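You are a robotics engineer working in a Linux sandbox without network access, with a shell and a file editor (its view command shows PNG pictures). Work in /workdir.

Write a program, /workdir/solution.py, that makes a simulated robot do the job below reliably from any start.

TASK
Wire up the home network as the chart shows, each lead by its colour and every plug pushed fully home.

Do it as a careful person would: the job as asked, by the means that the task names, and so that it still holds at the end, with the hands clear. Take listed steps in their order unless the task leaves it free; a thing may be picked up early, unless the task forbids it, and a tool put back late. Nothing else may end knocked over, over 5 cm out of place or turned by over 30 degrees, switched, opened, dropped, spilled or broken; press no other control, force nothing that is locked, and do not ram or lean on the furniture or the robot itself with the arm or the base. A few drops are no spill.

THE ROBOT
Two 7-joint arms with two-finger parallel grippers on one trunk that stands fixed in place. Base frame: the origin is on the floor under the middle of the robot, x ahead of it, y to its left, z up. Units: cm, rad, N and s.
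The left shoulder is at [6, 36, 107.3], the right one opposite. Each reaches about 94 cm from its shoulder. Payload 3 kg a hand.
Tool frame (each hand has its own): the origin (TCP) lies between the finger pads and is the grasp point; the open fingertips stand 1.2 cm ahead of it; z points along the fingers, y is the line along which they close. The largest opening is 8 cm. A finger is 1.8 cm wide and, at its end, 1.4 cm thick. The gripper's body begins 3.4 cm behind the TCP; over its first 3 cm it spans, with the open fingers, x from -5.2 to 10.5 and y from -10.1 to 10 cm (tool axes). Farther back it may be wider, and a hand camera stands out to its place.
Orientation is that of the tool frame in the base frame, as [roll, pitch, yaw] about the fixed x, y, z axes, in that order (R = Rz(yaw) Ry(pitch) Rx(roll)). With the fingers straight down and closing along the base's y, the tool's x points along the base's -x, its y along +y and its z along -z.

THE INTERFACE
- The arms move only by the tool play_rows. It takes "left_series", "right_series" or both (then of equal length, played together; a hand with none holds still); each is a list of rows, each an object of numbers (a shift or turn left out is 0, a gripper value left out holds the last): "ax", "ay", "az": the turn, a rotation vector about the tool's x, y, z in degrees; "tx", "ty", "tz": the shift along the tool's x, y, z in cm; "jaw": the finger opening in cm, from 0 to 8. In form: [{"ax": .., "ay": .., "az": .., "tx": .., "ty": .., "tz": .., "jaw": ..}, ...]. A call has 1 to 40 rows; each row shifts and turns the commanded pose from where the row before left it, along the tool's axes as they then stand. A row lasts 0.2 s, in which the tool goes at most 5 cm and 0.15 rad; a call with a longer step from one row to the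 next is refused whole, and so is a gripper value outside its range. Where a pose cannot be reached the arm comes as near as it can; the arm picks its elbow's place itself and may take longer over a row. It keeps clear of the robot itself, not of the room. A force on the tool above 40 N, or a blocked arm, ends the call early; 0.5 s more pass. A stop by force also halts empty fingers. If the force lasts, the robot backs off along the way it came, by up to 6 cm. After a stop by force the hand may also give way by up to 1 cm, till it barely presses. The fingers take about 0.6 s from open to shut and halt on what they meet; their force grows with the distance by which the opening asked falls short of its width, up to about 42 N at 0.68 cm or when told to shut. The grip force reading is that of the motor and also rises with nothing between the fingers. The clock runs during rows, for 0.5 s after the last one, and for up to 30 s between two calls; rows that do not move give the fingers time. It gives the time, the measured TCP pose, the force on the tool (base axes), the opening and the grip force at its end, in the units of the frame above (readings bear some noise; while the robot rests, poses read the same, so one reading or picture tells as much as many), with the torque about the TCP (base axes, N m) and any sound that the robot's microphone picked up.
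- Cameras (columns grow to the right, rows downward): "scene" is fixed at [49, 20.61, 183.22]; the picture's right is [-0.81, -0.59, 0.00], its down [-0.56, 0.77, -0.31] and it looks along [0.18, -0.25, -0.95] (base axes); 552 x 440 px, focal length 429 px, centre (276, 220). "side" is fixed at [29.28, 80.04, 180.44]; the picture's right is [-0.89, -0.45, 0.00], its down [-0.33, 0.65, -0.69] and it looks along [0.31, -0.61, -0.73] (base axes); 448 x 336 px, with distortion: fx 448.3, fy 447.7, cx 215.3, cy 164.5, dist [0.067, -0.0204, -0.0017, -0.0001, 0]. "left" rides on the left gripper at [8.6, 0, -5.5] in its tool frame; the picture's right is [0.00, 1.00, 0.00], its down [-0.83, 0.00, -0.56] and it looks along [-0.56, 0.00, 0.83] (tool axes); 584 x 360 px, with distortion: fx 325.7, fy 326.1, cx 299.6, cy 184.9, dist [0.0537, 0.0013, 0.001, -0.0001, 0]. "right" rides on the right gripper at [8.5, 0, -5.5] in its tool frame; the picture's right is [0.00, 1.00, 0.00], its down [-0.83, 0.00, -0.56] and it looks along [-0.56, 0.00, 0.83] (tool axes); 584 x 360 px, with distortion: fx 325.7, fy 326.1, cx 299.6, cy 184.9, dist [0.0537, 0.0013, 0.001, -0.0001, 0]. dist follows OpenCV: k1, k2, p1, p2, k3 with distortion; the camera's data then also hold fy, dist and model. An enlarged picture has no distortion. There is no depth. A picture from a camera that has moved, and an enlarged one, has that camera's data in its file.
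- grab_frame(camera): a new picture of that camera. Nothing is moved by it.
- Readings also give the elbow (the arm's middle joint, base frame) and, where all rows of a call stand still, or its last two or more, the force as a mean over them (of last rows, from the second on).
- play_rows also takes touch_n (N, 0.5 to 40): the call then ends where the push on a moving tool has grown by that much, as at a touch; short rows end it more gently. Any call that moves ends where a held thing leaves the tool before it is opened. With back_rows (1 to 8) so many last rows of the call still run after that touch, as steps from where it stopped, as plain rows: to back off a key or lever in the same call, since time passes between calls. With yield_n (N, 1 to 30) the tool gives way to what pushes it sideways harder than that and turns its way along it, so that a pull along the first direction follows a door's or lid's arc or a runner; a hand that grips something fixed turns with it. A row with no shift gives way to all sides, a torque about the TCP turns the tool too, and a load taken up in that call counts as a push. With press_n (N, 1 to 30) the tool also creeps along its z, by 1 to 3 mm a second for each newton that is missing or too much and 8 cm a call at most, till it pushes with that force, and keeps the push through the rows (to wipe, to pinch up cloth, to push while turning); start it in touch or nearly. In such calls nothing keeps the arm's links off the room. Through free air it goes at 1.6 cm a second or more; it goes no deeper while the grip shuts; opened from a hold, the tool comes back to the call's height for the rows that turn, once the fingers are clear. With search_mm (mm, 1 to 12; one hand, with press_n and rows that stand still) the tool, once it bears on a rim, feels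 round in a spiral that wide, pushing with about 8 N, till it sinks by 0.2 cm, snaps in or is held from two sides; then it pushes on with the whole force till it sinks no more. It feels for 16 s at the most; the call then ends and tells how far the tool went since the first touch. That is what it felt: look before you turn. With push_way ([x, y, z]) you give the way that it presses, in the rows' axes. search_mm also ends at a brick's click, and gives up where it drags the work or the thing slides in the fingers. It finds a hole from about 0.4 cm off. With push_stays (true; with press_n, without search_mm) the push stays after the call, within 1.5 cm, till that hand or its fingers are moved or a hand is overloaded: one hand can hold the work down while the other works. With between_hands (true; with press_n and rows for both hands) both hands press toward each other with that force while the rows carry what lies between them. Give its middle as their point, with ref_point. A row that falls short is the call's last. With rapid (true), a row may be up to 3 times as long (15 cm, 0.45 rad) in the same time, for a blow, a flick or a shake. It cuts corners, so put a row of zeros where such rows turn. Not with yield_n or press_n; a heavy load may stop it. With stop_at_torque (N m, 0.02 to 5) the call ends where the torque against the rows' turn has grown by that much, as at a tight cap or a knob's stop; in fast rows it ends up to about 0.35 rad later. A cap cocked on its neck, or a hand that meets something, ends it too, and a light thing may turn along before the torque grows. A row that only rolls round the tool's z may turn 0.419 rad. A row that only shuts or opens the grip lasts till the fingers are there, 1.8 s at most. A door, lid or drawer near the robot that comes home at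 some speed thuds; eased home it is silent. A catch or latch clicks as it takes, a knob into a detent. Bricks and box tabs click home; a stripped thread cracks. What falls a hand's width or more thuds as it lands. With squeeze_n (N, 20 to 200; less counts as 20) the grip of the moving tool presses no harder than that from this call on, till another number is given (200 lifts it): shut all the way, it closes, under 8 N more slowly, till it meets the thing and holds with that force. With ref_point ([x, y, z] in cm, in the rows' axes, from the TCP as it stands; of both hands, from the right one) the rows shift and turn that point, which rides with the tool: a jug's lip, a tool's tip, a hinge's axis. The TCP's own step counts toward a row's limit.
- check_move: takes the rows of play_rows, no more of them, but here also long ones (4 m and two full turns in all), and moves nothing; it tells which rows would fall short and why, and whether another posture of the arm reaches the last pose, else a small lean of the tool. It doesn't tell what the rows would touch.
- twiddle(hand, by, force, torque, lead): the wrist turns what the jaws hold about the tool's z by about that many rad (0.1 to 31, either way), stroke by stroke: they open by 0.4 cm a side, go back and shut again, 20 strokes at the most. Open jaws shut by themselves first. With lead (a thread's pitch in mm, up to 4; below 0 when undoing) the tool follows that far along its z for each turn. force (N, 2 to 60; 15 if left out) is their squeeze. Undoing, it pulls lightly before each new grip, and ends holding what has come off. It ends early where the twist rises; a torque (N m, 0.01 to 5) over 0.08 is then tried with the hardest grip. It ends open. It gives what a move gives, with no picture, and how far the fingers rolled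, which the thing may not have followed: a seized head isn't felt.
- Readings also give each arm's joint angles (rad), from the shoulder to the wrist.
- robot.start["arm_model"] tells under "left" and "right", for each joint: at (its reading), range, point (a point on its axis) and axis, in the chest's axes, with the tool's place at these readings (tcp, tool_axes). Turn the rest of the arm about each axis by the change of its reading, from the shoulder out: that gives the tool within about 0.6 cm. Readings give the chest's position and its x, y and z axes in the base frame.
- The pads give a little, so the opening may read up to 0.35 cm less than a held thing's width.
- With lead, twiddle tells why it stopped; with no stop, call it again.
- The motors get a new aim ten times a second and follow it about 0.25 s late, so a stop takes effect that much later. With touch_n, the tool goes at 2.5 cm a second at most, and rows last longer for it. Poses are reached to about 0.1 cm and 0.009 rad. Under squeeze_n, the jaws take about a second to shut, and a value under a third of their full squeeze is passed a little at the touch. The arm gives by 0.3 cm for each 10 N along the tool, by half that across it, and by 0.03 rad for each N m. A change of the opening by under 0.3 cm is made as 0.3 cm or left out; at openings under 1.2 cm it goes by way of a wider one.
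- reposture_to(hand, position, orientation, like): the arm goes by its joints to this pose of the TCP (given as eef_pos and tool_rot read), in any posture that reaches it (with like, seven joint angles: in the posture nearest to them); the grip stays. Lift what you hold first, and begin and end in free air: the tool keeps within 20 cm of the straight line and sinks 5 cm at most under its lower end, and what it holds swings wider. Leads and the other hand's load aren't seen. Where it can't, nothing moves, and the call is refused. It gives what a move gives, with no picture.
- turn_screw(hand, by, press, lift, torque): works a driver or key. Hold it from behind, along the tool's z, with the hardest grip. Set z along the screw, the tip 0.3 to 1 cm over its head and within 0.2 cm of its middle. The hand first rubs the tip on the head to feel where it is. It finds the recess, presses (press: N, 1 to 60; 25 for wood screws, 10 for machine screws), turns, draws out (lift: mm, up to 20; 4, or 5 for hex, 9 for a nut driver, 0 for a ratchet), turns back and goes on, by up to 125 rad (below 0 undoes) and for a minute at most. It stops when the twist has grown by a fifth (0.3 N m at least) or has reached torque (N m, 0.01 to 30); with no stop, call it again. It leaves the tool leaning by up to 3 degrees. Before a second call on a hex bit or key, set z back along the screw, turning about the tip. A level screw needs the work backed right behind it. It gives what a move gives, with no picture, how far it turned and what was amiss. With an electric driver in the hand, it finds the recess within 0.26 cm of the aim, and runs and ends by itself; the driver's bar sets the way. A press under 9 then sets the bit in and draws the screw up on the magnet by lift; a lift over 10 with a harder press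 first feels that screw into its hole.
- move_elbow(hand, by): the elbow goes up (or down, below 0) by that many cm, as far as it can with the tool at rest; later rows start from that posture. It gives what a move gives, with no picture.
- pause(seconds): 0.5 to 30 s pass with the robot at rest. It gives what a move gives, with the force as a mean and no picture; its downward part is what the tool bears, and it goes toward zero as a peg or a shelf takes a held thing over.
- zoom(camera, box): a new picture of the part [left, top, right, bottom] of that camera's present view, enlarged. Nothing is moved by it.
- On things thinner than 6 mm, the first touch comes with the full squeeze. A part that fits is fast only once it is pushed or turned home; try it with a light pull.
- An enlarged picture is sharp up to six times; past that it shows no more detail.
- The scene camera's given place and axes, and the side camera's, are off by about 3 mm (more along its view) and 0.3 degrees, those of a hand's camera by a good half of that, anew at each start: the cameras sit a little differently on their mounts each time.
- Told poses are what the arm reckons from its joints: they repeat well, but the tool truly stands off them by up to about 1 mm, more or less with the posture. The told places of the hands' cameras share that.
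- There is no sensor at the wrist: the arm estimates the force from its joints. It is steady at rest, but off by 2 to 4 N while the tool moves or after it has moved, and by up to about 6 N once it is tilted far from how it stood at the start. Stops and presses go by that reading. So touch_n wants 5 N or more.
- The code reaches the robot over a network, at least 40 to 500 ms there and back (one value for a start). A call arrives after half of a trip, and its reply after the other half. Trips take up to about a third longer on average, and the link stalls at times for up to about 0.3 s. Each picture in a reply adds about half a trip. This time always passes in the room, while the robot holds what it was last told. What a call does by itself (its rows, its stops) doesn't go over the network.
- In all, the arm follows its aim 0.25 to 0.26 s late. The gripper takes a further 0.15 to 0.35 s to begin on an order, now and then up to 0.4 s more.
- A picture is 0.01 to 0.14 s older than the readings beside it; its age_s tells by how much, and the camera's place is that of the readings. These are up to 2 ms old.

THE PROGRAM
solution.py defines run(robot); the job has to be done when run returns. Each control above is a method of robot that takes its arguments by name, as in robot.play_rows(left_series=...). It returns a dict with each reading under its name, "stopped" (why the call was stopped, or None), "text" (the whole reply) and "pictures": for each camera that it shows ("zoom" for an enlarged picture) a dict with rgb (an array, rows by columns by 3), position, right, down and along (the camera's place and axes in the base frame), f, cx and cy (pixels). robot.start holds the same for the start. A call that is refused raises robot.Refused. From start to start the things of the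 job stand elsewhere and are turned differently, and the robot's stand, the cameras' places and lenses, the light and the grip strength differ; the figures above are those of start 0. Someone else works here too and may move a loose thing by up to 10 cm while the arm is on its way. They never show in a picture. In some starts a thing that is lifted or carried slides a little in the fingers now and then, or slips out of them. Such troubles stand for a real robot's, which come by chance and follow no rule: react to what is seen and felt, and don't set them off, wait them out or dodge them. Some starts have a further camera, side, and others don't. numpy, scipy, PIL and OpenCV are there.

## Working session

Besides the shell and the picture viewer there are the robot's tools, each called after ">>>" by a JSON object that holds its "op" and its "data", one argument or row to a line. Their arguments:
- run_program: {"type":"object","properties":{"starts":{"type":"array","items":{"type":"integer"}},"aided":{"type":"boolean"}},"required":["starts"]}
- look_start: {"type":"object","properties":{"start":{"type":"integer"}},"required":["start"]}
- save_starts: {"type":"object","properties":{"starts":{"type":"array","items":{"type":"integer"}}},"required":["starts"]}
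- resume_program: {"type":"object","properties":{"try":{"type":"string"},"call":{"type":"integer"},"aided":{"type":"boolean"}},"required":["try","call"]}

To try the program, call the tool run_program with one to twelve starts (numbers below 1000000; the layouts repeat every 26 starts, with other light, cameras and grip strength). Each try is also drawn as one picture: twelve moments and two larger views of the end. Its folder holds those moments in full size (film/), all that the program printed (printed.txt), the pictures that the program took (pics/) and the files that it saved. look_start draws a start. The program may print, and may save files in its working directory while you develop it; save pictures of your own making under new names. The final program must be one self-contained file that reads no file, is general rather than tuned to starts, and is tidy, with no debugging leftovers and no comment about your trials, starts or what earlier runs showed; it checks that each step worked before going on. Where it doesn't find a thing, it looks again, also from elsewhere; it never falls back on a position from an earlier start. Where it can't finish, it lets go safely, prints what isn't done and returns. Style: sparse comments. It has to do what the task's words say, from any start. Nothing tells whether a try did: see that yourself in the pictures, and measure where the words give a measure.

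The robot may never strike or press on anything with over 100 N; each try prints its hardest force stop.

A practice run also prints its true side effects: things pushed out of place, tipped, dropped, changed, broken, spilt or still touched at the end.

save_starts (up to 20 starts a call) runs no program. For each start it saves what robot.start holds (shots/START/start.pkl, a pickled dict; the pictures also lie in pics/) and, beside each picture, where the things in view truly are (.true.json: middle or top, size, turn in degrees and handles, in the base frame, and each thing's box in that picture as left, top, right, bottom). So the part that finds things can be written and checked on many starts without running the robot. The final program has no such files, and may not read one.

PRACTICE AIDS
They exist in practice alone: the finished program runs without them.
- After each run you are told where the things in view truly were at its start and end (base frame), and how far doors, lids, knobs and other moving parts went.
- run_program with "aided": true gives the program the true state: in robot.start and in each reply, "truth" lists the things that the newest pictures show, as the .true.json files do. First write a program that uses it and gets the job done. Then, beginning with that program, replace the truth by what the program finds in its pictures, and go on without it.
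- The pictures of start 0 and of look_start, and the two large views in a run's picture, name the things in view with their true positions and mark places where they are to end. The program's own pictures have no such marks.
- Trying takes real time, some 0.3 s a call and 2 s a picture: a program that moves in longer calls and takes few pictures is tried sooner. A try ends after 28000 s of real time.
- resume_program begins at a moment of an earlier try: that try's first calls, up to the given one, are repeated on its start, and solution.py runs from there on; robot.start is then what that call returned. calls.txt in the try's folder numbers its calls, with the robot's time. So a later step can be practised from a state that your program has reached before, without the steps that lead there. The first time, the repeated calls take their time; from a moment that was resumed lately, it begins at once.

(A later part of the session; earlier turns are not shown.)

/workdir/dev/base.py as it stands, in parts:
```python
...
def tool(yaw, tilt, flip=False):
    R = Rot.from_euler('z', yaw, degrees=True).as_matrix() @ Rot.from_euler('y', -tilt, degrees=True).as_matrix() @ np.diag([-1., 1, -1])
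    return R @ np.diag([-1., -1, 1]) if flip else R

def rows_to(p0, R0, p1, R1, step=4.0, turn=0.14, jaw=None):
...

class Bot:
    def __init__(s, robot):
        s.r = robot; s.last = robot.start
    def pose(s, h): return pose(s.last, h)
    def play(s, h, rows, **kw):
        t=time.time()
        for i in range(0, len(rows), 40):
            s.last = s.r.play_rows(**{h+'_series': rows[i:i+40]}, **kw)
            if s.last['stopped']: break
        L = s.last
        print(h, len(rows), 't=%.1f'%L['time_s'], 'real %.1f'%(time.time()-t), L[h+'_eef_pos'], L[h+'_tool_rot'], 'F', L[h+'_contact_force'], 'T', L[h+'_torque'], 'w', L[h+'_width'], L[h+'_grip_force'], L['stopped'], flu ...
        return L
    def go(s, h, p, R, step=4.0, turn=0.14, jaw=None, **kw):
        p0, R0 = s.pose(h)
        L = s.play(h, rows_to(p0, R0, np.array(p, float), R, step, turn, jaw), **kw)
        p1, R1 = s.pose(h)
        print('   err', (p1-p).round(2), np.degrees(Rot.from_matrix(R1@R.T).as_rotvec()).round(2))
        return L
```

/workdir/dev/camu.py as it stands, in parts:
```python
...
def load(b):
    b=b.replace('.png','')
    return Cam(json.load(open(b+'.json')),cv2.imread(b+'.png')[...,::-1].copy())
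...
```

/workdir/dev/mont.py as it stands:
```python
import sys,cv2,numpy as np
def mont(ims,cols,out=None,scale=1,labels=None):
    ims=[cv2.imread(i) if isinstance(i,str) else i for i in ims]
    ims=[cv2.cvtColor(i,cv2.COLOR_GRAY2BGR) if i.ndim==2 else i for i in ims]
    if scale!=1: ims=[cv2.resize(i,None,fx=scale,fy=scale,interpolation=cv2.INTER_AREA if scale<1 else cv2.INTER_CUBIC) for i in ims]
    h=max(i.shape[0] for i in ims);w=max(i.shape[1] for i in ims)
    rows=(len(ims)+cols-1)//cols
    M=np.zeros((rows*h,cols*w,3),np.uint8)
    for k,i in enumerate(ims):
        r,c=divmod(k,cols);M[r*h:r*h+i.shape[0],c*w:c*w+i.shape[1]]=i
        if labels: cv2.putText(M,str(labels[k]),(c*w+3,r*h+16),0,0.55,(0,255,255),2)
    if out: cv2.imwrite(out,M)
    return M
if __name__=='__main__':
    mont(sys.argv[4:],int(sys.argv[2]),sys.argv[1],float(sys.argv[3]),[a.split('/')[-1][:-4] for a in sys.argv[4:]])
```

```bash
cd /workdir; grep -v -E '^(left_|right_|chest|time_s|   err)' runs/004_start0/printed.txt | cut -c1-210 | head -48; python3 dev/mont.py v/a.png 3 0.9 $(ls runs/004_start0/pics/*.png | grep -v -E '000_|scene')
```

```text
left 6 t=1.8 real 1.2 [50.07, 24.96, 99.98] [-3.14, 0.0, -3.141] F [-0.3, 0.7, 0.7] T [-0.09, -0.08, -0.07] w 8.0 0.1 None
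[([56.9, -15.5, 74.6], 2.0, 90, [74.0, 75.2]), ([58.3, -54.1, 74.6], -178.0, 90, [74.0, 75.2])]
right 12 t=5.1 real 2.1 [56.91, -16.39, 87.58] [3.141, 0.527, -1.536] F [-1.7, -0.2, -0.2] T [0.05, -0.28, 0.08] w 3.17 0.2 None
right 3 t=6.3 real 1.0 [56.95, -16.38, 77.59] [-3.138, 0.52, -1.531] F [-0.8, 0.9, 0.1] T [-0.14, -0.18, 0.11] w 3.17 0.1 None
right 14 t=9.8 real 4.2 [56.9, -16.49, 75.51] [3.141, 0.518, -1.541] F [-0.5, 0.5, -0.7] T [-0.11, -0.11, 0.27] w 3.17 0.1 stopped in row 14 (right hand): the force on the tool changed by as much as was asked; 
right 2 t=10.9 real 1.0 [56.91, -16.47, 75.51] [3.141, 0.518, -1.541] F [-0.6, 0.4, -0.4] T [-0.12, -0.11, 0.27] w 3.17 0.1 None
right 1 t=11.7 real 0.7 [56.92, -16.49, 75.71] [3.136, 0.525, -1.534] F [0.0, 0.1, -0.8] T [-0.07, -0.11, 0.11] w 3.17 0.0 None
right 1 t=12.9 real 1.4 [56.91, -16.5, 75.71] [3.136, 0.525, -1.534] F [0.0, 0.1, -0.7] T [-0.07, -0.11, 0.11] w 1.4 42.1 None
right 3 t=14.4 real 2.5 [56.92, -16.39, 80.59] [3.141, 0.525, -1.536] F [0.1, 0.2, -0.8] T [-0.05, 0.01, 0.17] w 1.4 41.8 None
right 12 t=17.8 real 7.4 [65.92, -24.36, 81.96] [-3.14, 0.531, 3.14] F [-0.6, 0.2, -1.1] T [0.01, -0.34, -0.01] w 1.4 41.5 None
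right 5 t=19.4 real 4.0 [73.92, -24.3, 79.09] [3.138, 0.523, 3.138] F [-0.9, -0.1, 0.2] T [-0.03, -0.4, -0.05] w 1.4 42.4 None
right 1 t=20.2 real 1.1 [73.91, -24.3, 79.09] [3.138, 0.523, 3.138] F [-0.7, 0.2, -0.1] T [-0.06, -0.33, -0.09] w 1.4 42.3 None
left 11 t=23.6 real 5.6 [70.01, 0.06, 87.89] [-3.135, 0.696, 1.841] F [-0.7, 2.0, 1.7] T [0.0, -0.03, -0.01] w 8.0 0.0 None
[('red lead', [72.6, 11.4, 74.3], None, None), ('red plug', [73.9, 30.5, 74.6], 0.0, 90), ('red plug', [73.9, -7.7, 74.6], 180.0, 90), ('black lead', [55.5, 14.7, 74.4], None, None), ('black plug', [58.9, 32.5,
right 5 t=28.6 real 11.0 [75.91, -24.31, 79.3] [3.133, 0.485, 3.138] F [-2.5, 1.0, 0.1] T [-0.09, -0.24, -0.04] w 1.4 42.1 stopped in row 5 (right hand): it sank and bears again, or is held from two sides; the 
right hand out of reach, approached as far as the arm can: row 5 (row 5: joint 5, 6 at its end (1 is at the shoulder); short by 0.0 cm and 0.0 rad)
right joints allow a turn about the tool's z of: [4.712, -1.047]
the right tool went since the first touch: [0.89, 0.0, 0.13]
heard: snap
stopped in row 5 (right hand): it sank and bears again, or is held from two sides; the commanded pose is now the measured one
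[('red lead', [72.6, 11.4, 74.3], None, None), ('red plug', [73.9, 30.5, 74.6], 0.0, 90), ('red plug', [73.9, -7.7, 74.6], 180.0, 90), ('black lead', [55.5, 14.7, 74.4], None, None), ('black plug', [58.9, 32.5,
right 10 t=31.8 real 4.3 [75.92, -24.29, 79.32] [3.135, 0.48, 3.136] F [-13.6, -2.1, -4.2] T [-0.12, -0.04, -0.22] w 1.4 42.1 None
orce: 42.1
right joints allow a turn about the tool's z of: [4.712, -1.047]
[('red lead', [72.6, 11.4, 74.3], None, None), ('red plug', [73.9, 30.5, 74.6], 0.0, 90), ('red plug', [73.9, -7.7, 74.6], 180.0, 90), ('black lead', [55.5, 14.7, 74.4], None, None), ('black plug', [58.9, 32.5,
right 1 t=33.6 real 2.0 [75.92, -24.3, 79.32] [3.135, 0.48, 3.136] F [-2.0, 0.5, 0.3] T [-0.09, -0.36, -0.05] w 2.6 0.1 None
right 5 t=35.2 real 1.1 [75.31, -24.18, 83.71] [3.133, 0.498, -3.14] F [-1.1, -0.1, -0.9] T [0.04, -0.34, -0.11] w 2.6 0.1 None
[('red lead', [72.6, 11.4, 74.3], None, None), ('red plug', [73.9, 30.5, 74.6], 0.0, 90), ('red plug', [73.9, -7.7, 74.6], 180.0, 90), ('black lead', [55.5, 14.7, 74.4], None, None), ('black plug', [58.9, 32.5,
left 11 t=38.5 real 2.2 [49.99, 24.99, 99.88] [-3.138, 0.007, -3.14] F [0.0, -0.2, -0.3] T [-0.11, -0.14, 0.01] w 8.0 0.1 None
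right 10 t=39.7 real 0.9 [71.7, -25.32, 86.62] [3.131, 0.449, 3.141] F [0.2, 0.4, -1.3] T [0.07, -0.41, -0.03] w 2.6 0.0 None
[([76.8, -24.3, 78.2], -90.0, 90, [77.6, 78.8]), ([58.2, -53.0, 74.6], 163.0, 90, [74.0, 75.2])]
right 14 t=41.7 real 1.2 [67.26, -34.19, 86.89] [-3.135, 0.478, 2.538] F [-1.2, 0.9, 1.5] T [-0.08, -0.18, -0.07] w 3.2 0.1 None
right 10 t=42.8 real 0.5 [65.81, -36.95, 85.36] [3.14, 0.489, 2.36] F [-1.7, 0.5, 0.7] T [0.07, -0.37, 0.12] w 3.2 0.0 None
right 100 t=64.1 real 16.6 [59.06, -50.06, 75.85] [3.013, 0.498, 1.477] F [-1.5, -1.0, 1.4] T [0.12, -0.36, 0.19] w 3.2 0.0 stopped in row 12 (right hand): the force on the tool changed by as much as was asked;
right 2 t=65.9 real 1.2 [59.07, -50.04, 75.85] [3.011, 0.498, 1.477] F [0.8, 0.2, 3.0] T [0.14, -0.35, 0.14] w 3.17 0.1 None
right 3 t=66.7 real 0.6 [59.04, -50.05, 75.85] [3.011, 0.498, 1.477] F [1.2, 0.6, 3.6] T [0.11, -0.32, 0.12] w 3.17 0.0 None
right 1 t=68.0 real 2.1 [58.91, -50.08, 75.82] [3.011, 0.498, 1.475] F [-1.9, -0.1, 2.7] T [0.05, -0.34, -0.03] w 0.29 41.9 None
right 3 t=69.0 real 2.6 [58.82, -50.2, 75.93] [3.006, 0.496, 1.468] F [-0.4, -0.1, 1.2] T [0.07, -0.24, 0.0] w 0.26 42.0 None
right 12 t=72.2 real 8.2 [65.95, -49.62, 82.0] [3.14, 0.527, 3.14] F [-0.9, 1.1, -0.8] T [0.0, -0.43, -0.04] w 0.26 41.3 None
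right 5 t=73.9 real 4.7 [73.49, -49.68, 79.38] [-3.135, 0.515, -3.14] F [-14.8, 1.0, 2.4] T [-0.13, -0.13, -0.12] w 0.26 42.1 None
right 1 t=74.7 real 2.4 [73.81, -49.46, 79.45] [3.138, 0.52, 3.136] F [-17.5, 1.7, 1.9] T [-0.08, -0.34, -0.03] w 0.26 42.4 None
right 5 t=91.9 real 46.6 [73.86, -49.69, 79.95] [3.136, 0.519, 3.142] F [-10.2, 3.1, -1.4] T [0.03, -0.16, -0.14] w 0.26 41.7 None
right joints allow a turn about the tool's z of: [3.316, -4.363]
the right tool went since the first touch: [0.03, -0.25, 0.51]
right 10 t=95.2 real 7.6 [73.82, -49.86, 79.63] [3.131, 0.487, 3.136] F [-11.9, 1.9, -0.4] T [0.18, -0.11, -0.04] w 0.26 42.3 stopped in row 10 (right hand): the force on the tool passed its limit at 41 N (the 
: [-0.02, 0.01, 107.29]
stops so far: 1, the hardest at 41 N
stopped in row 10 (right hand): the force on the tool passed its limit at 41 N (the readings are from after the stop); the commanded pose is now the measured one
```

View /workdir/v/a.png

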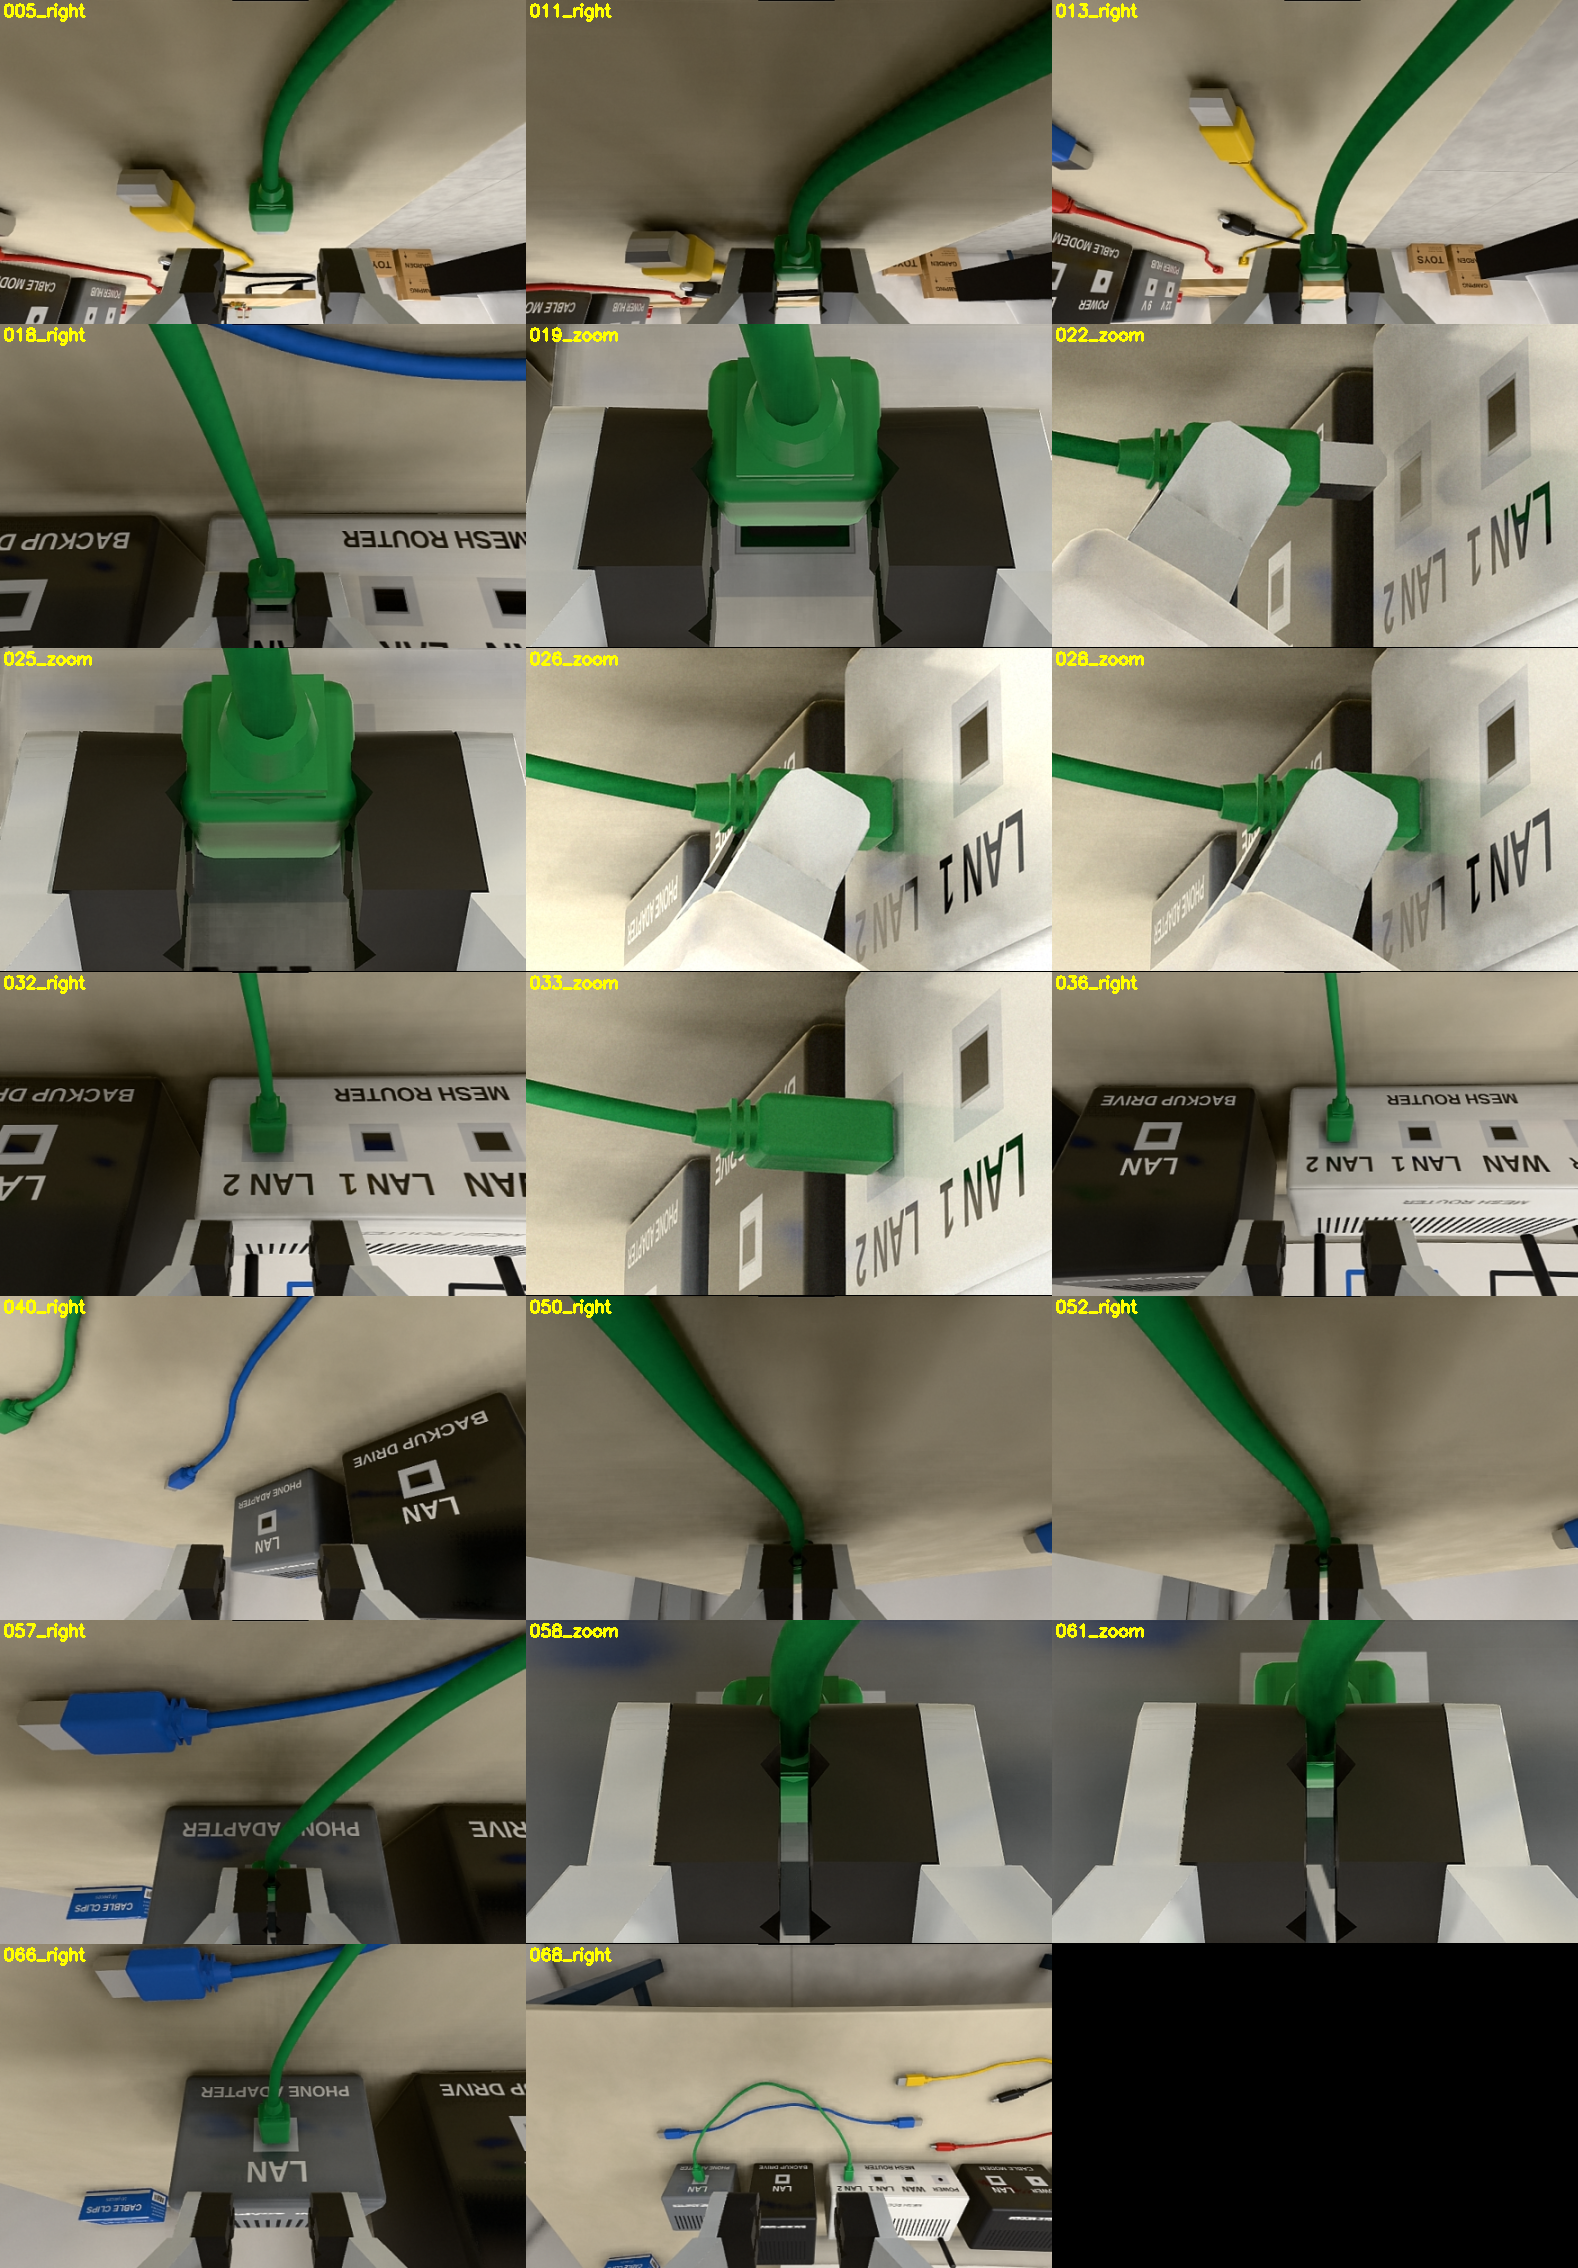

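```bash
cd /workdir; grep -E 'right_joint|right_eef|right_tool_rot|right_elbow' runs/004_start0/printed.txt; cut -c1-220 runs/004_start0/calls.txt | sed -n 28,45p; cat > dev/kin.py <<'E'
import numpy as np
from scipy.spatial.transform import Rotation as Rot
def rodr(a, q):
    K = np.array([[0, -a[2], a[1]], [a[2], 0, -a[0]], [-a[1], a[0], 0]])
    return np.eye(3) + np.sin(q)*K + (1-np.cos(q))*K@K
class Kin:
    def __init__(s, start, h):
        m = start['arm_model'][h]; C = np.array(start['chest axes']).T; c = np.array(start['chest position'])
        s.q0 = np.array(m['at']); s.lim = np.array(m['range'])
        s.P = np.array(m['point'])@C.T + c; s.A = np.array(m['axis'])@C.T; s.A /= np.linalg.norm(s.A, axis=1)[:, None]
        s.t = C@m['tcp'] + c; s.R = Rot.from_matrix(C@np.array(m['tool_axes']).T).as_matrix()
    def fk(s, q):
        R = np.eye(3); t = np.zeros(3); P = []; A = []
        for p, a, d in zip(s.P, s.A, q - s.q0):
            P.append(R@p+t); A.append(R@a)
            Ri = rodr(a, d); t = t + R@(p-Ri@p); R = R@Ri
        return R@s.t+t, R@s.R, np.array(P), np.array(A)
    def jac(s, q):
        p, R, P, A = s.fk(q)
        return p, R, np.vstack([np.cross(A, p-P).T/30, A.T])
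    def ik(s, p1, R1, q, n=60, fix3=None):
        q = np.array(q, float)
        if fix3 is not None: q[2] = fix3
        for i in range(n):
            p, R, J = s.jac(q)
            e = np.r_[(p1-p)/30, Rot.from_matrix(R1@R.T).as_rotvec()]
            if np.linalg.norm(e) < 1e-4: break
            if fix3 is not None: J[:, 2] = 0
            d = J.T@np.linalg.solve(J@J.T+1e-3*np.eye(6), e)
            q = np.clip(q + d*min(1, .3/np.abs(d).max()), s.lim[:, 0], s.lim[:, 1])
        return q, np.linalg.norm(e)
E
cd dev; python3 -c "
import pickle; from kin import *; from base import tool
np.set_printoptions(precision=2,suppress=True,linewidth=200)
st=pickle.load(open('../shots/0/start.pkl','rb')); k=Kin(st,'right')
p,R,P,A=k.fk(np.array([0.101, 0.78, -0.232, 1.801, 1.307, 0.187, -1.279])); print(p,Rot.from_matrix(R).as_euler('xyz'),P[3])
for th in (10,20,32):
  for x in (62,70,76,84):
    for y in (5,-15,-36,-55):
        q,e=k.ik(np.array([x,y,79.]),tool(0,th),[0,.6,0,1.8,0,.5,0],200,0)
        print(th,x,y,q,'%.3f'%e,'%.2f'%np.linalg.svd(k.jac(q)[2])[1][-1])
"
```

```text
right_eef_pos: [75.91, -24.31, 79.3]
right_tool_rot: [3.133, 0.485, 3.138]
right_joint angles: [0.079, 1.112, 0.309, 1.049, 2.503, -0.592, -2.527]
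right_elbow: [37.49, -31.0, 114.29]
right_joint angles: [0.185, 1.114, 0.065, 0.993, 2.873, -0.579, -2.747]
right_elbow: [37.28, -29.62, 113.89]
right_eef_pos: [73.86, -49.69, 79.95]
right_tool_rot: [3.136, 0.519, 3.142]
right_joint angles: [0.101, 0.78, -0.232, 1.801, 1.307, 0.187, -1.279]
right_elbow: [34.0, -35.09, 124.1]
28 35.6 s zoom
29 38.5 s play_rows
30 39.7 s play_rows
31 39.8 s grab_frame
32 40.0 s grab_frame
33 41.7 s play_rows
34 42.8 s play_rows
35 42.9 s grab_frame
36 52.4 s play_rows
37 61.0 s play_rows
38 64.1 s play_rows
39 65.9 s play_rows
40 66.7 s play_rows
41 68.0 s play_rows
42 68.1 s grab_frame
43 69.0 s play_rows
44 69.1 s grab_frame
45 72.2 s play_rows
[ 73.91 -49.63  79.93] [ 3.13  0.52 -3.14] [ 34.01 -35.06 124.11]
10 62 5 [ 0.64  0.78  0.    1.71 -0.21  0.52  0.82] 0.000 0.41
10 62 -15 [ 0.35  0.57  0.    2.13 -0.22  0.28  0.55] 0.000 0.34
10 62 -36 [-0.    0.51  0.    2.28  0.    0.18 -0.  ] 0.000 0.29
10 62 -55 [-0.32  0.56  0.    2.15  0.21  0.26 -0.51] 0.000 0.33
10 70 5 [ 0.58  0.97  0.    1.36 -0.15  0.68  0.69] 0.000 0.33
10 70 -15 [ 0.32  0.73  0.    1.83 -0.13  0.42  0.43] 0.000 0.42
10 70 -36 [-0.    0.65  0.    1.98  0.    0.34 -0.  ] 0.000 0.39
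10 70 -55 [-0.29  0.71  0.    1.86  0.13  0.41 -0.4 ] 0.000 0.42
10 76 5 [ 0.54  1.19  0.    0.94 -0.12  0.87  0.61] 0.000 0.19
10 76 -15 [ 0.3   0.87  0.    1.55 -0.1   0.55  0.37] 0.000 0.38
10 76 -36 [-0.    0.79  0.    1.72  0.    0.46  0.  ] 0.000 0.42
10 76 -55 [-0.27  0.85  0.    1.58  0.09  0.54 -0.34] 0.000 0.39
10 84 5 [ 0.5   1.29  0.    0.75 -0.1   0.9   0.55] 0.147 0.12
10 84 -15 [ 0.27  1.15  0.    1.02 -0.06  0.81  0.31] 0.000 0.22
10 84 -36 [-0.    1.02  0.    1.26  0.    0.68  0.  ] 0.000 0.30
10 84 -55 [-0.25  1.12  0.    1.07  0.06  0.78 -0.28] 0.000 0.24
20 62 5 [ 0.63  0.77  0.    1.78 -0.59  0.37  1.16] 0.000 0.34
20 62 -15 [ 0.28  0.59  0.    2.14 -0.89  0.12  1.15] 0.000 0.20
20 62 -36 [-0.    0.52  0.    2.36 -0.   -0.09  0.  ] 0.000 0.24
20 62 -55 [-0.24  0.58  0.    2.16  0.92  0.1  -1.14] 0.000 0.18
20 70 5 [ 0.58  0.93  0.    1.48 -0.42  0.47  0.93] 0.000 0.36
20 70 -15 [ 0.29  0.72  0.    1.91 -0.5   0.2   0.76] 0.000 0.30
20 70 -36 [-0.    0.65  0.    2.08  0.    0.06 -0.  ] 0.000 0.30
20 70 -55 [-0.25  0.71  0.    1.94  0.5   0.18 -0.73] 0.000 0.29
20 76 5 [ 0.55  1.1   0.    1.16 -0.32  0.61  0.78] 0.000 0.28
20 76 -15 [ 0.28  0.84  0.    1.67 -0.32  0.31  0.57] 0.000 0.36
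20 76 -36 [-0.    0.77  0.    1.84  0.    0.19 -0.  ] 0.000 0.36
20 76 -55 [-0.25  0.83  0.    1.7   0.31  0.29 -0.54] 0.000 0.36
20 84 5 [ 0.51  1.62  0.    0.2  -0.19  1.01  0.59] 0.078 0.12
20 84 -15 [ 0.27  1.07  0.    1.24 -0.19  0.51  0.42] 0.000 0.31
20 84 -36 [-0.    0.97  0.    1.44  0.    0.39 -0.  ] 0.000 0.37
20 84 -55 [-0.24  1.05  0.    1.28  0.18  0.48 -0.39] 0.000 0.32
32 62 5 [ 0.61  0.77  0.    1.78 -1.2   0.33  1.72] 0.000 0.26
32 62 -15 [ 0.27  0.61  0.    2.03 -1.85  0.15  2.08] 0.007 0.15
32 62 -36 [-0.    0.59  0.    2.42 -0.   -0.43  0.  ] 0.000 0.28
32 62 -55 [-0.23  0.6   0.    2.04  1.93  0.13 -2.13] 0.000 0.15
32 70 5 [ 0.56  0.92  0.    1.53 -0.95  0.35  1.41] 0.000 0.29
32 70 -15 [ 0.22  0.74  0.    1.84 -1.45  0.12  1.64] 0.000 0.15
32 70 -36 [-0.    0.7   0.    2.15 -0.   -0.27  0.  ] 0.000 0.27
32 70 -55 [-0.19  0.74  0.    1.85  1.5   0.1  -1.66] 0.000 0.14
32 76 5 [ 0.53  1.06  0.    1.27 -0.74  0.41  1.16] 0.000 0.30
32 76 -15 [ 0.22  0.86  0.    1.67 -1.07  0.13  1.25] 0.000 0.20
32 76 -36 [-0.    0.79  0.    1.93 -0.   -0.14  0.  ] 0.000 0.29
32 76 -55 [-0.19  0.85  0.    1.69  1.1   0.11 -1.25] 0.000 0.19
32 84 5 [ 0.51  1.48  0.    0.52 -0.42  0.68  0.78] 0.010 0.03
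32 84 -15 [ 0.24  1.04  0.    1.36 -0.58  0.23  0.77] 0.000 0.29
32 84 -36 [-0.    0.96  0.    1.56  0.    0.06 -0.  ] 0.000 0.34
32 84 -55 [-0.21  1.03  0.    1.39  0.57  0.2  -0.74] 0.000 0.29
```

```bash
cd /workdir; python3 - <<'E'
s=open('dev/base.py').read()
s=s[:s.index('class Bot')]+'''
class Bot:
    def __init__(s, robot):
        s.r = robot; s.last = robot.start; s.cmd = {h: pose(s.last, h) for h in ('left', 'right')}
    def pose(s, h): return pose(s.last, h)
    def play(s, h, rows, **kw):
        t=time.time()
        L = s.last = s.r.play_rows(**{h+'_series': rows[:40]}, **kw)
        short = 'out of reach' in L['text']
        if L['stopped'] or short: s.cmd[h] = s.pose(h)
        p, R = s.pose(h)
        print(h[0], len(rows), 't=%.1f'%L['time_s'], 'r%.1f'%(time.time()-t), L[h+'_eef_pos'], 'e', (p-s.cmd[h][0]).round(2), 'F', L[h+'_contact_force'], 'w', L[h+'_width'], 'q', np.round(L[h+'_joint angles'],2)[2:], (L['stopped'] or '')[25:70], 'SHORT'*short, L.get('heard', ''), flush=True)
        return L
    def go(s, h, p, R, step=4.0, turn=0.14, jaw=None, **kw):
        p0, R0 = s.cmd[h]; s.cmd[h] = (np.array(p, float), R)
        return s.play(h, rows_to(p0, R0, np.array(p, float), R, step, turn, jaw), **kw)

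def plugs(robot, col, cam='scene'):
    T = robot.grab_frame(camera=cam)['truth']
    P = [t for t in T if t['name'] == col+' plug']
    print('   ', col, [(t['centre'], round((t['yaw']+270)%360-180), t['tilt'], t['foot_top_z']) for t in P])
    return P

def dirv(a): return np.array([np.cos(np.radians(a)), np.sin(np.radians(a)), 0])
'''
open('dev/base.py','w').write(s)
E
cat dev/base.py > solution.py; cat >> solution.py <<'E'

def run(robot):
    b = Bot(robot)
    up = np.array([0, 0, 1.])
    h = 'right'
    b.go('left', [55, 25, 100], tool(0, 0))
    c = robot.check_move(right_series=rows_to(*b.cmd[h], np.array([95, -30, 80.]), tool(0, 30), 50, 1)); print(c['text'], c.keys())
    c = robot.check_move(right_series=rows_to(*b.cmd[h], np.array([65, -30, 80.]), tool(0, 30), 50, 1)); print(c['text'])
    # pinch behind the blue plug
    g = np.array([68.6, -15.2, 75.35]) - dirv(93)*3.9
    R = tool(50, 0)
    b.go(h, g+8*up, R, jaw=4.5); plugs(robot, 'blue', h)
    b.go(h, g, R, step=2)
    b.play(h, [dict(jaw=0)]); plugs(robot, 'blue', h)
    b.go(h, g+4*up, R, step=2); plugs(robot, 'blue', h)
    g = np.array([64, -26, 75.4]); R = tool(0, 0)
    b.go(h, g+4*up, R, step=2); plugs(robot, 'blue', h)
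    b.go(h, g, R, step=2)
    b.play(h, [dict(jaw=2)])
    b.go(h, g+14*up, R, step=2); plugs(robot, 'blue', h)
    # rake the red plug
    R = tool(0, 20)
    g = np.array([75.4, -5.0, 75.55])
    b.go(h, g+10*up, R, jaw=0)
    b.go(h, g, R, step=2); plugs(robot, 'red', h)
    b.go(h, g-[4, 0, 0], R, step=1); plugs(robot, 'red', h)
    b.go(h, g-[7, 0, 0], R, step=1)
    b.go(h, g-[7, 0, -14], R, step=2); plugs(robot, 'red', h)
    b.go(h, [55, -25, 105], tool(0, 0), jaw=8)
    h = 'left'
    P = plugs(robot, 'red', h)
    t = max(P, key=lambda t: t['centre'][1])
    g = np.array(t['centre']) - dirv(t['yaw']+90)*6; g[2] = 75.55
    R = tool(22, 20)
    b.go(h, g+10*up-dirv(22)*.5, R, jaw=8)
    b.go(h, g-dirv(22)*.5, R, step=1); plugs(robot, 'red', h)
    b.go(h, g+[-5, 0, 0], R, step=1); plugs(robot, 'red', h)
    b.play(h, [dict(jaw=0)]); plugs(robot, 'red', h)
    b.go(h, g+[-5, 0, 4], R, step=2); plugs(robot, 'red', h)
    R = tool(60, 20)
    b.go(h, g+[-11, 0, 4], R, step=2)
    b.go(h, g+[-11, 0, .1], R, step=2)
    b.play(h, [dict(jaw=2)])
    b.go(h, g+[-11, 0, 12], R, step=2)
    b.go(h, [55, 15, 105], tool(0, 0), jaw=8); plugs(robot, 'red', h)
E
```

```text
(no output)
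```

>>> {"op": "run_program", "data": {
  "starts": [0],
  "aided": true
}}

```text
start 0: the program ran to its end; ended at 46 s after 41 calls; force stops 1, the hardest at 40 N; side effects: none; picture: runs/005_start0/film.png
truly, at the start (base frame, cm): red lead middle [72.6, 11.4, 74.3]; red plug middle [73.9, 30.5, 74.6], turned 0.0 degrees; red plug middle [73.9, -7.7, 74.6], turned 180.0 degrees; black lead middle [55.5, 14.7, 74.4]; black plug middle [58.9, 32.5, 74.6], turned 1.0 degrees; black plug middle [63.6, -1.3, 74.7], turned -154.0 degrees; yellow lead middle [61.3, 3.2, 74.3]; yellow plug middle [67.5, 21.2, 74.6], turned -11.0 degrees; yellow plug middle [60.8, -15.7, 74.6], turned -178.0 degrees; blue lead middle [67.8, -34.6, 74.3]; blue plug middle [68.6, -15.2, 74.6], turned 3.0 degrees; blue plug middle [70.9, -53.7, 74.6], turned -177.0 degrees; green lead middle [53.6, -35.0, 74.2]; green plug middle [56.9, -15.5, 74.6], turned 2.0 degrees; green plug middle [58.3, -54.1, 74.6], turned -178.0 degrees
truly, at the end (base frame, cm): red lead middle [63.8, 14.8, 74.5]; red plug middle [66.3, 32.4, 74.6], turned -19.0 degrees; red plug middle [72.1, -1.0, 74.6], turned -143.0 degrees; black lead middle [55.5, 14.7, 74.4]; black plug middle [58.9, 32.5, 74.6], turned 1.0 degrees; black plug middle [63.6, -1.3, 74.7], turned -153.0 degrees; yellow lead middle [60.3, 3.7, 74.3]; yellow plug middle [60.2, 23.2, 74.6], turned 15.0 degrees; yellow plug middle [60.8, -15.9, 74.6], turned 176.0 degrees; blue lead middle [60.3, -37.2, 74.3]; blue plug middle [67.3, -23.1, 74.6], turned -48.0 degrees; blue plug middle [69.8, -50.9, 74.6], turned -137.0 degrees; green lead middle [53.6, -35.0, 74.2]; green plug middle [56.9, -15.5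, 74.6], turned 2.0 degrees; green plug middle [58.3, -54.1, 74.6], turned -178.0 degrees
5 t=21.5 r1.2 [71.37, -5.06, 75.54] e [-0.03 -0.06 -0.01] F [-0.9, 1.5, 0.1] w 0.0 q [-0.15  1.66 -0.17  0.28  0.66]   
    red [([73.9, 30.5, 74.6], 90, 90, [74.0, 75.2]), ([73.9, -7.7, 74.6], -90, 90, [74.0, 75.2])]
r 3 t=23.0 r0.9 [68.36, -5.02, 75.62] e [-0.04 -0.02  0.07] F [0.2, 0.3, 0.2] w 0.0 q [-0.18  1.78 -0.18  0.22  0.7 ]   
r 7 t=25.0 r1.4 [68.37, -5.0, 89.6] e [-0.03  0.    0.05] F [-0.3, 0.4, -1.4] w 0.0 q [-0.17  1.87 -0.18  0.43  0.65]   
    red [([73.9, 30.5, 74.6], 90, 90, [74.0, 75.2]), ([73.9, -7.7, 74.6], -90, 90, [74.0, 75.2])]
r 8 t=27.5 r1.6 [55.09, -25.03, 105.0] e [ 0.09 -0.03  0.  ] F [-0.2, 0.4, 0.6] w 8.0 q [-0.18  2.25 -0.02  1.    0.24]   
    red [([73.9, 30.5, 74.6], 90, 90, [74.0, 75.2]), ([73.9, -7.7, 74.6], -90, 90, [74.0, 75.2])]
l 6 t=29.8 r1.6 [73.42, 24.25, 85.57] e [-0.02 -0.06  0.02] F [-0.4, 1.1, 0.1] w 8.0 q [-0.25  1.9  -0.16  0.36  0.76]   
l 10 t=32.5 r1.8 [73.44, 24.3, 75.51] e [ 0.   -0.01 -0.04] F [-1.4, 1.2, 0.4] w 8.0 q [-0.24  1.83 -0.14  0.21  0.79]   
    red [([73.9, 30.5, 74.6], 90, 90, [74.0, 75.2]), ([73.9, -7.7, 74.6], -90, 90, [74.0, 75.2])]
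l 5 t=34.3 r2.7 [68.96, 24.41, 75.55] e [ 0.06 -0.09  0.  ] F [-0.7, 1.4, -0.8] w 8.0 q [-0.29  2.01 -0.15  0.12  0.83]   
    red [([73.0, 30.2, 74.6], 72, 90, [74.0, 75.2]), ([73.8, -7.3, 74.6], -86, 90, [74.0, 75.2])]
l 1 t=35.9 r3.9 [68.96, 24.42, 75.54] e [ 0.06 -0.08 -0.01] F [-0.9, 1.7, -0.7] w 0.27 q [-0.29  2.   -0.15  0.12  0.83]   
    red [([76.5, 28.5, 74.6], 29, 90, [74.0, 75.2]), ([71.9, -0.6, 74.6], -61, 90, [74.0, 75.2])]
l 2 t=37.2 r2.5 [68.94, 24.48, 79.44] e [ 0.04 -0.02 -0.11] F [-0.6, 0.0, -1.2] w 0.27 q [-0.3   2.05 -0.16  0.18  0.81]   
    red [([75.9, 28.5, 75.3], 32, 60, [73.6, 77.0]), ([71.9, -0.6, 74.6], -62, 90, [74.0, 75.2])]
l 5 t=39.0 r4.1 [62.94, 24.49, 79.53] e [ 0.04 -0.01 -0.02] F [0.0, 0.4, -0.8] w 0.27 q [-0.6   2.15 -0.    0.38  1.43]   
l 2 t=40.1 r3.4 [62.92, 24.4, 75.64] e [ 0.02 -0.1  -0.01] F [-1.5, 0.0, 0.5] w 0.27 q [-0.54  2.12  0.03  0.31  1.43]   
l 1 t=41.3 r2.9 [62.9, 24.41, 75.63] e [-0.   -0.09 -0.02] F [-1.8, -0.3, 0.0] w 1.98 q [-0.54  2.12  0.03  0.31  1.43]   
l 6 t=43.3 r1.4 [62.88, 24.46, 87.49] e [-0.02 -0.04 -0.06] F [-0.5, 0.0, -2.4] w 1.98 q [-0.71  2.18 -0.08  0.52  1.44]   
l 8 t=45.6 r1.6 [54.95, 14.96, 104.96] e [-0.05 -0.04 -0.04] F [-0.7, 0.9, -0.8] w 8.0 q [-0.53  2.15 -0.01  1.01  0.42]   
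    red [([66.3, 32.4, 74.6], 71, 90, [74.0, 75.2]), ([72.1, -1.0, 74.6], -53, 90, [74.0, 75.2])]
```

```bash
cd /workdir; head -32 runs/005_start0/printed.txt | cut -c1-330; python3 dev/mont.py v/a.png 4 0.72 $(ls runs/005_start0/pics/*.png | grep -v -E '000_|scene')
```

```text
l 7 t=2.0 r1.5 [55.01, 25.02, 99.96] e [ 0.01  0.02 -0.04] F [-0.7, 0.4, -0.3] w 8.0 q [-0.12  2.32 -0.    0.87  0.22]   
right hand would fall short: row 2 (row 2: the arm is stretched; short by 0.7 cm and 0.0 rad; no clear posture reaches the last pose from here) dict_keys(['stopped', 'text', 'right hand would fall short', 'truth', 'pictures'])
every row is in reach
r 9 t=4.9 r1.8 [68.77, -19.09, 83.31] e [-0.03  0.   -0.04] F [-2.0, 0.5, -0.2] w 4.5 q [ 0.16  1.82 -0.14  0.7  -0.52]   
    blue [([68.6, -15.2, 74.6], 93, 90, [74.0, 75.2]), ([70.9, -53.7, 74.6], -87, 90, [74.0, 75.2])]
r 4 t=6.5 r1.1 [68.73, -19.1, 75.42] e [-0.07 -0.01  0.07] F [-0.7, -0.2, 1.8] w 4.5 q [ 0.13  1.77 -0.17  0.59 -0.5 ]   
r 1 t=7.8 r2.0 [68.7, -19.11, 75.39] e [-0.1  -0.02  0.04] F [-0.5, -0.1, 1.6] w 0.29 q [ 0.13  1.77 -0.17  0.59 -0.5 ]   
    blue [([71.2, -16.0, 74.6], 50, 90, [74.0, 75.2]), ([70.6, -52.4, 74.6], -83, 90, [74.0, 75.2])]
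r 2 t=9.0 r2.3 [68.74, -19.07, 79.41] e [-0.06  0.02  0.06] F [-1.1, 0.3, -1.1] w 0.29 q [ 0.14  1.8  -0.16  0.64 -0.51]   
    blue [([71.3, -16.0, 78.5], 50, 88, [77.8, 79.2]), ([70.3, -51.5, 74.6], -80, 90, [74.0, 75.2])]
r 7 t=11.3 r4.6 [63.99, -26.02, 79.42] e [-0.01 -0.02  0.02] F [0.9, 0.6, 0.6] w 0.29 q [-0.02  2.06  0.03  0.52  0.14]   
    blue [([67.9, -25.8, 78.6], 4, 89, [77.7, 79.6]), ([69.9, -50.8, 74.6], -58, 90, [74.0, 75.2])]
r 2 t=12.5 r2.4 [63.94, -26.05, 75.44] e [-0.06 -0.05  0.04] F [-1.7, -0.3, 0.8] w 0.29 q [-0.02  2.03  0.03  0.45  0.15]   
r 1 t=13.8 r2.6 [63.94, -26.06, 75.41] e [-0.06 -0.06  0.01] F [-1.5, -0.3, 0.5] w 2.0 q [-0.02  2.03  0.03  0.45  0.15]   
r 7 t=15.8 r2.6 [63.92, -26.02, 89.4] e [-0.08 -0.02  0.  ] F [0.0, 0.2, -0.4] w 1.99 q [-0.03  2.08  0.02  0.71  0.16]   
    blue [([67.3, -23.1, 74.6], 42, 90, [74.0, 75.2]), ([69.8, -50.9, 74.6], -47, 90, [74.0, 75.2])]
r 7 t=18.0 r1.5 [75.3, -5.01, 85.57] e [-0.1  -0.01  0.02] F [-0.7, 0.7, 0.3] w 0.0 q [-0.12  1.57 -0.16  0.48  0.59]   
r 5 t=19.7 r1.4 [75.37, -4.95, 78.2] e [0. 0. 0.] F [-0.5, 0.0, -0.6] w 0.0 q [-0.13  1.51 -0.16  0.38  0.61] and): the force on the tool passed its limit   
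    red [([73.9, 30.5, 74.6], 90, 90, [74.0, 75.2]), ([73.9, -7.7, 74.6], -90, 90, [74.0, 75.2])]
r 5 t=21.5 r1.2 [71.37, -5.06, 75.54] e [-0.03 -0.06 -0.01] F [-0.9, 1.5, 0.1] w 0.0 q [-0.15  1.66 -0.17  0.28  0.66]   
    red [([73.9, 30.5, 74.6], 90, 90, [74.0, 75.2]), ([73.9, -7.7, 74.6], -90, 90, [74.0, 75.2])]
r 3 t=23.0 r0.9 [68.36, -5.02, 75.62] e [-0.04 -0.02  0.07] F [0.2, 0.3, 0.2] w 0.0 q [-0.18  1.78 -0.18  0.22  0.7 ]   
r 7 t=25.0 r1.4 [68.37, -5.0, 89.6] e [-0.03  0.    0.05] F [-0.3, 0.4, -1.4] w 0.0 q [-0.17  1.87 -0.18  0.43  0.65]   
    red [([73.9, 30.5, 74.6], 90, 90, [74.0, 75.2]), ([73.9, -7.7, 74.6], -90, 90, [74.0, 75.2])]
r 8 t=27.5 r1.6 [55.09, -25.03, 105.0] e [ 0.09 -0.03  0.  ] F [-0.2, 0.4, 0.6] w 8.0 q [-0.18  2.25 -0.02  1.    0.24]   
    red [([73.9, 30.5, 74.6], 90, 90, [74.0, 75.2]), ([73.9, -7.7, 74.6], -90, 90, [74.0, 75.2])]
l 6 t=29.8 r1.6 [73.42, 24.25, 85.57] e [-0.02 -0.06  0.02] F [-0.4, 1.1, 0.1] w 8.0 q [-0.25  1.9  -0.16  0.36  0.76]   
l 10 t=32.5 r1.8 [73.44, 24.3, 75.51] e [ 0.   -0.01 -0.04] F [-1.4, 1.2, 0.4] w 8.0 q [-0.24  1.83 -0.14  0.21  0.79]   
    red [([73.9, 30.5, 74.6], 90, 90, [74.0, 75.2]), ([73.9, -7.7, 74.6], -90, 90, [74.0, 75.2])]
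l 5 t=34.3 r2.7 [68.96, 24.41, 75.55] e [ 0.06 -0.09  0.  ] F [-0.7, 1.4, -0.8] w 8.0 q [-0.29  2.01 -0.15  0.12  0.83]   
    red [([73.0, 30.2, 74.6], 72, 90, [74.0, 75.2]), ([73.8, -7.3, 74.6], -86, 90, [74.0, 75.2])]
l 1 t=35.9 r3.9 [68.96, 24.42, 75.54] e [ 0.06 -0.08 -0.01] F [-0.9, 1.7, -0.7] w 0.27 q [-0.29  2.   -0.15  0.12  0.83]   
```

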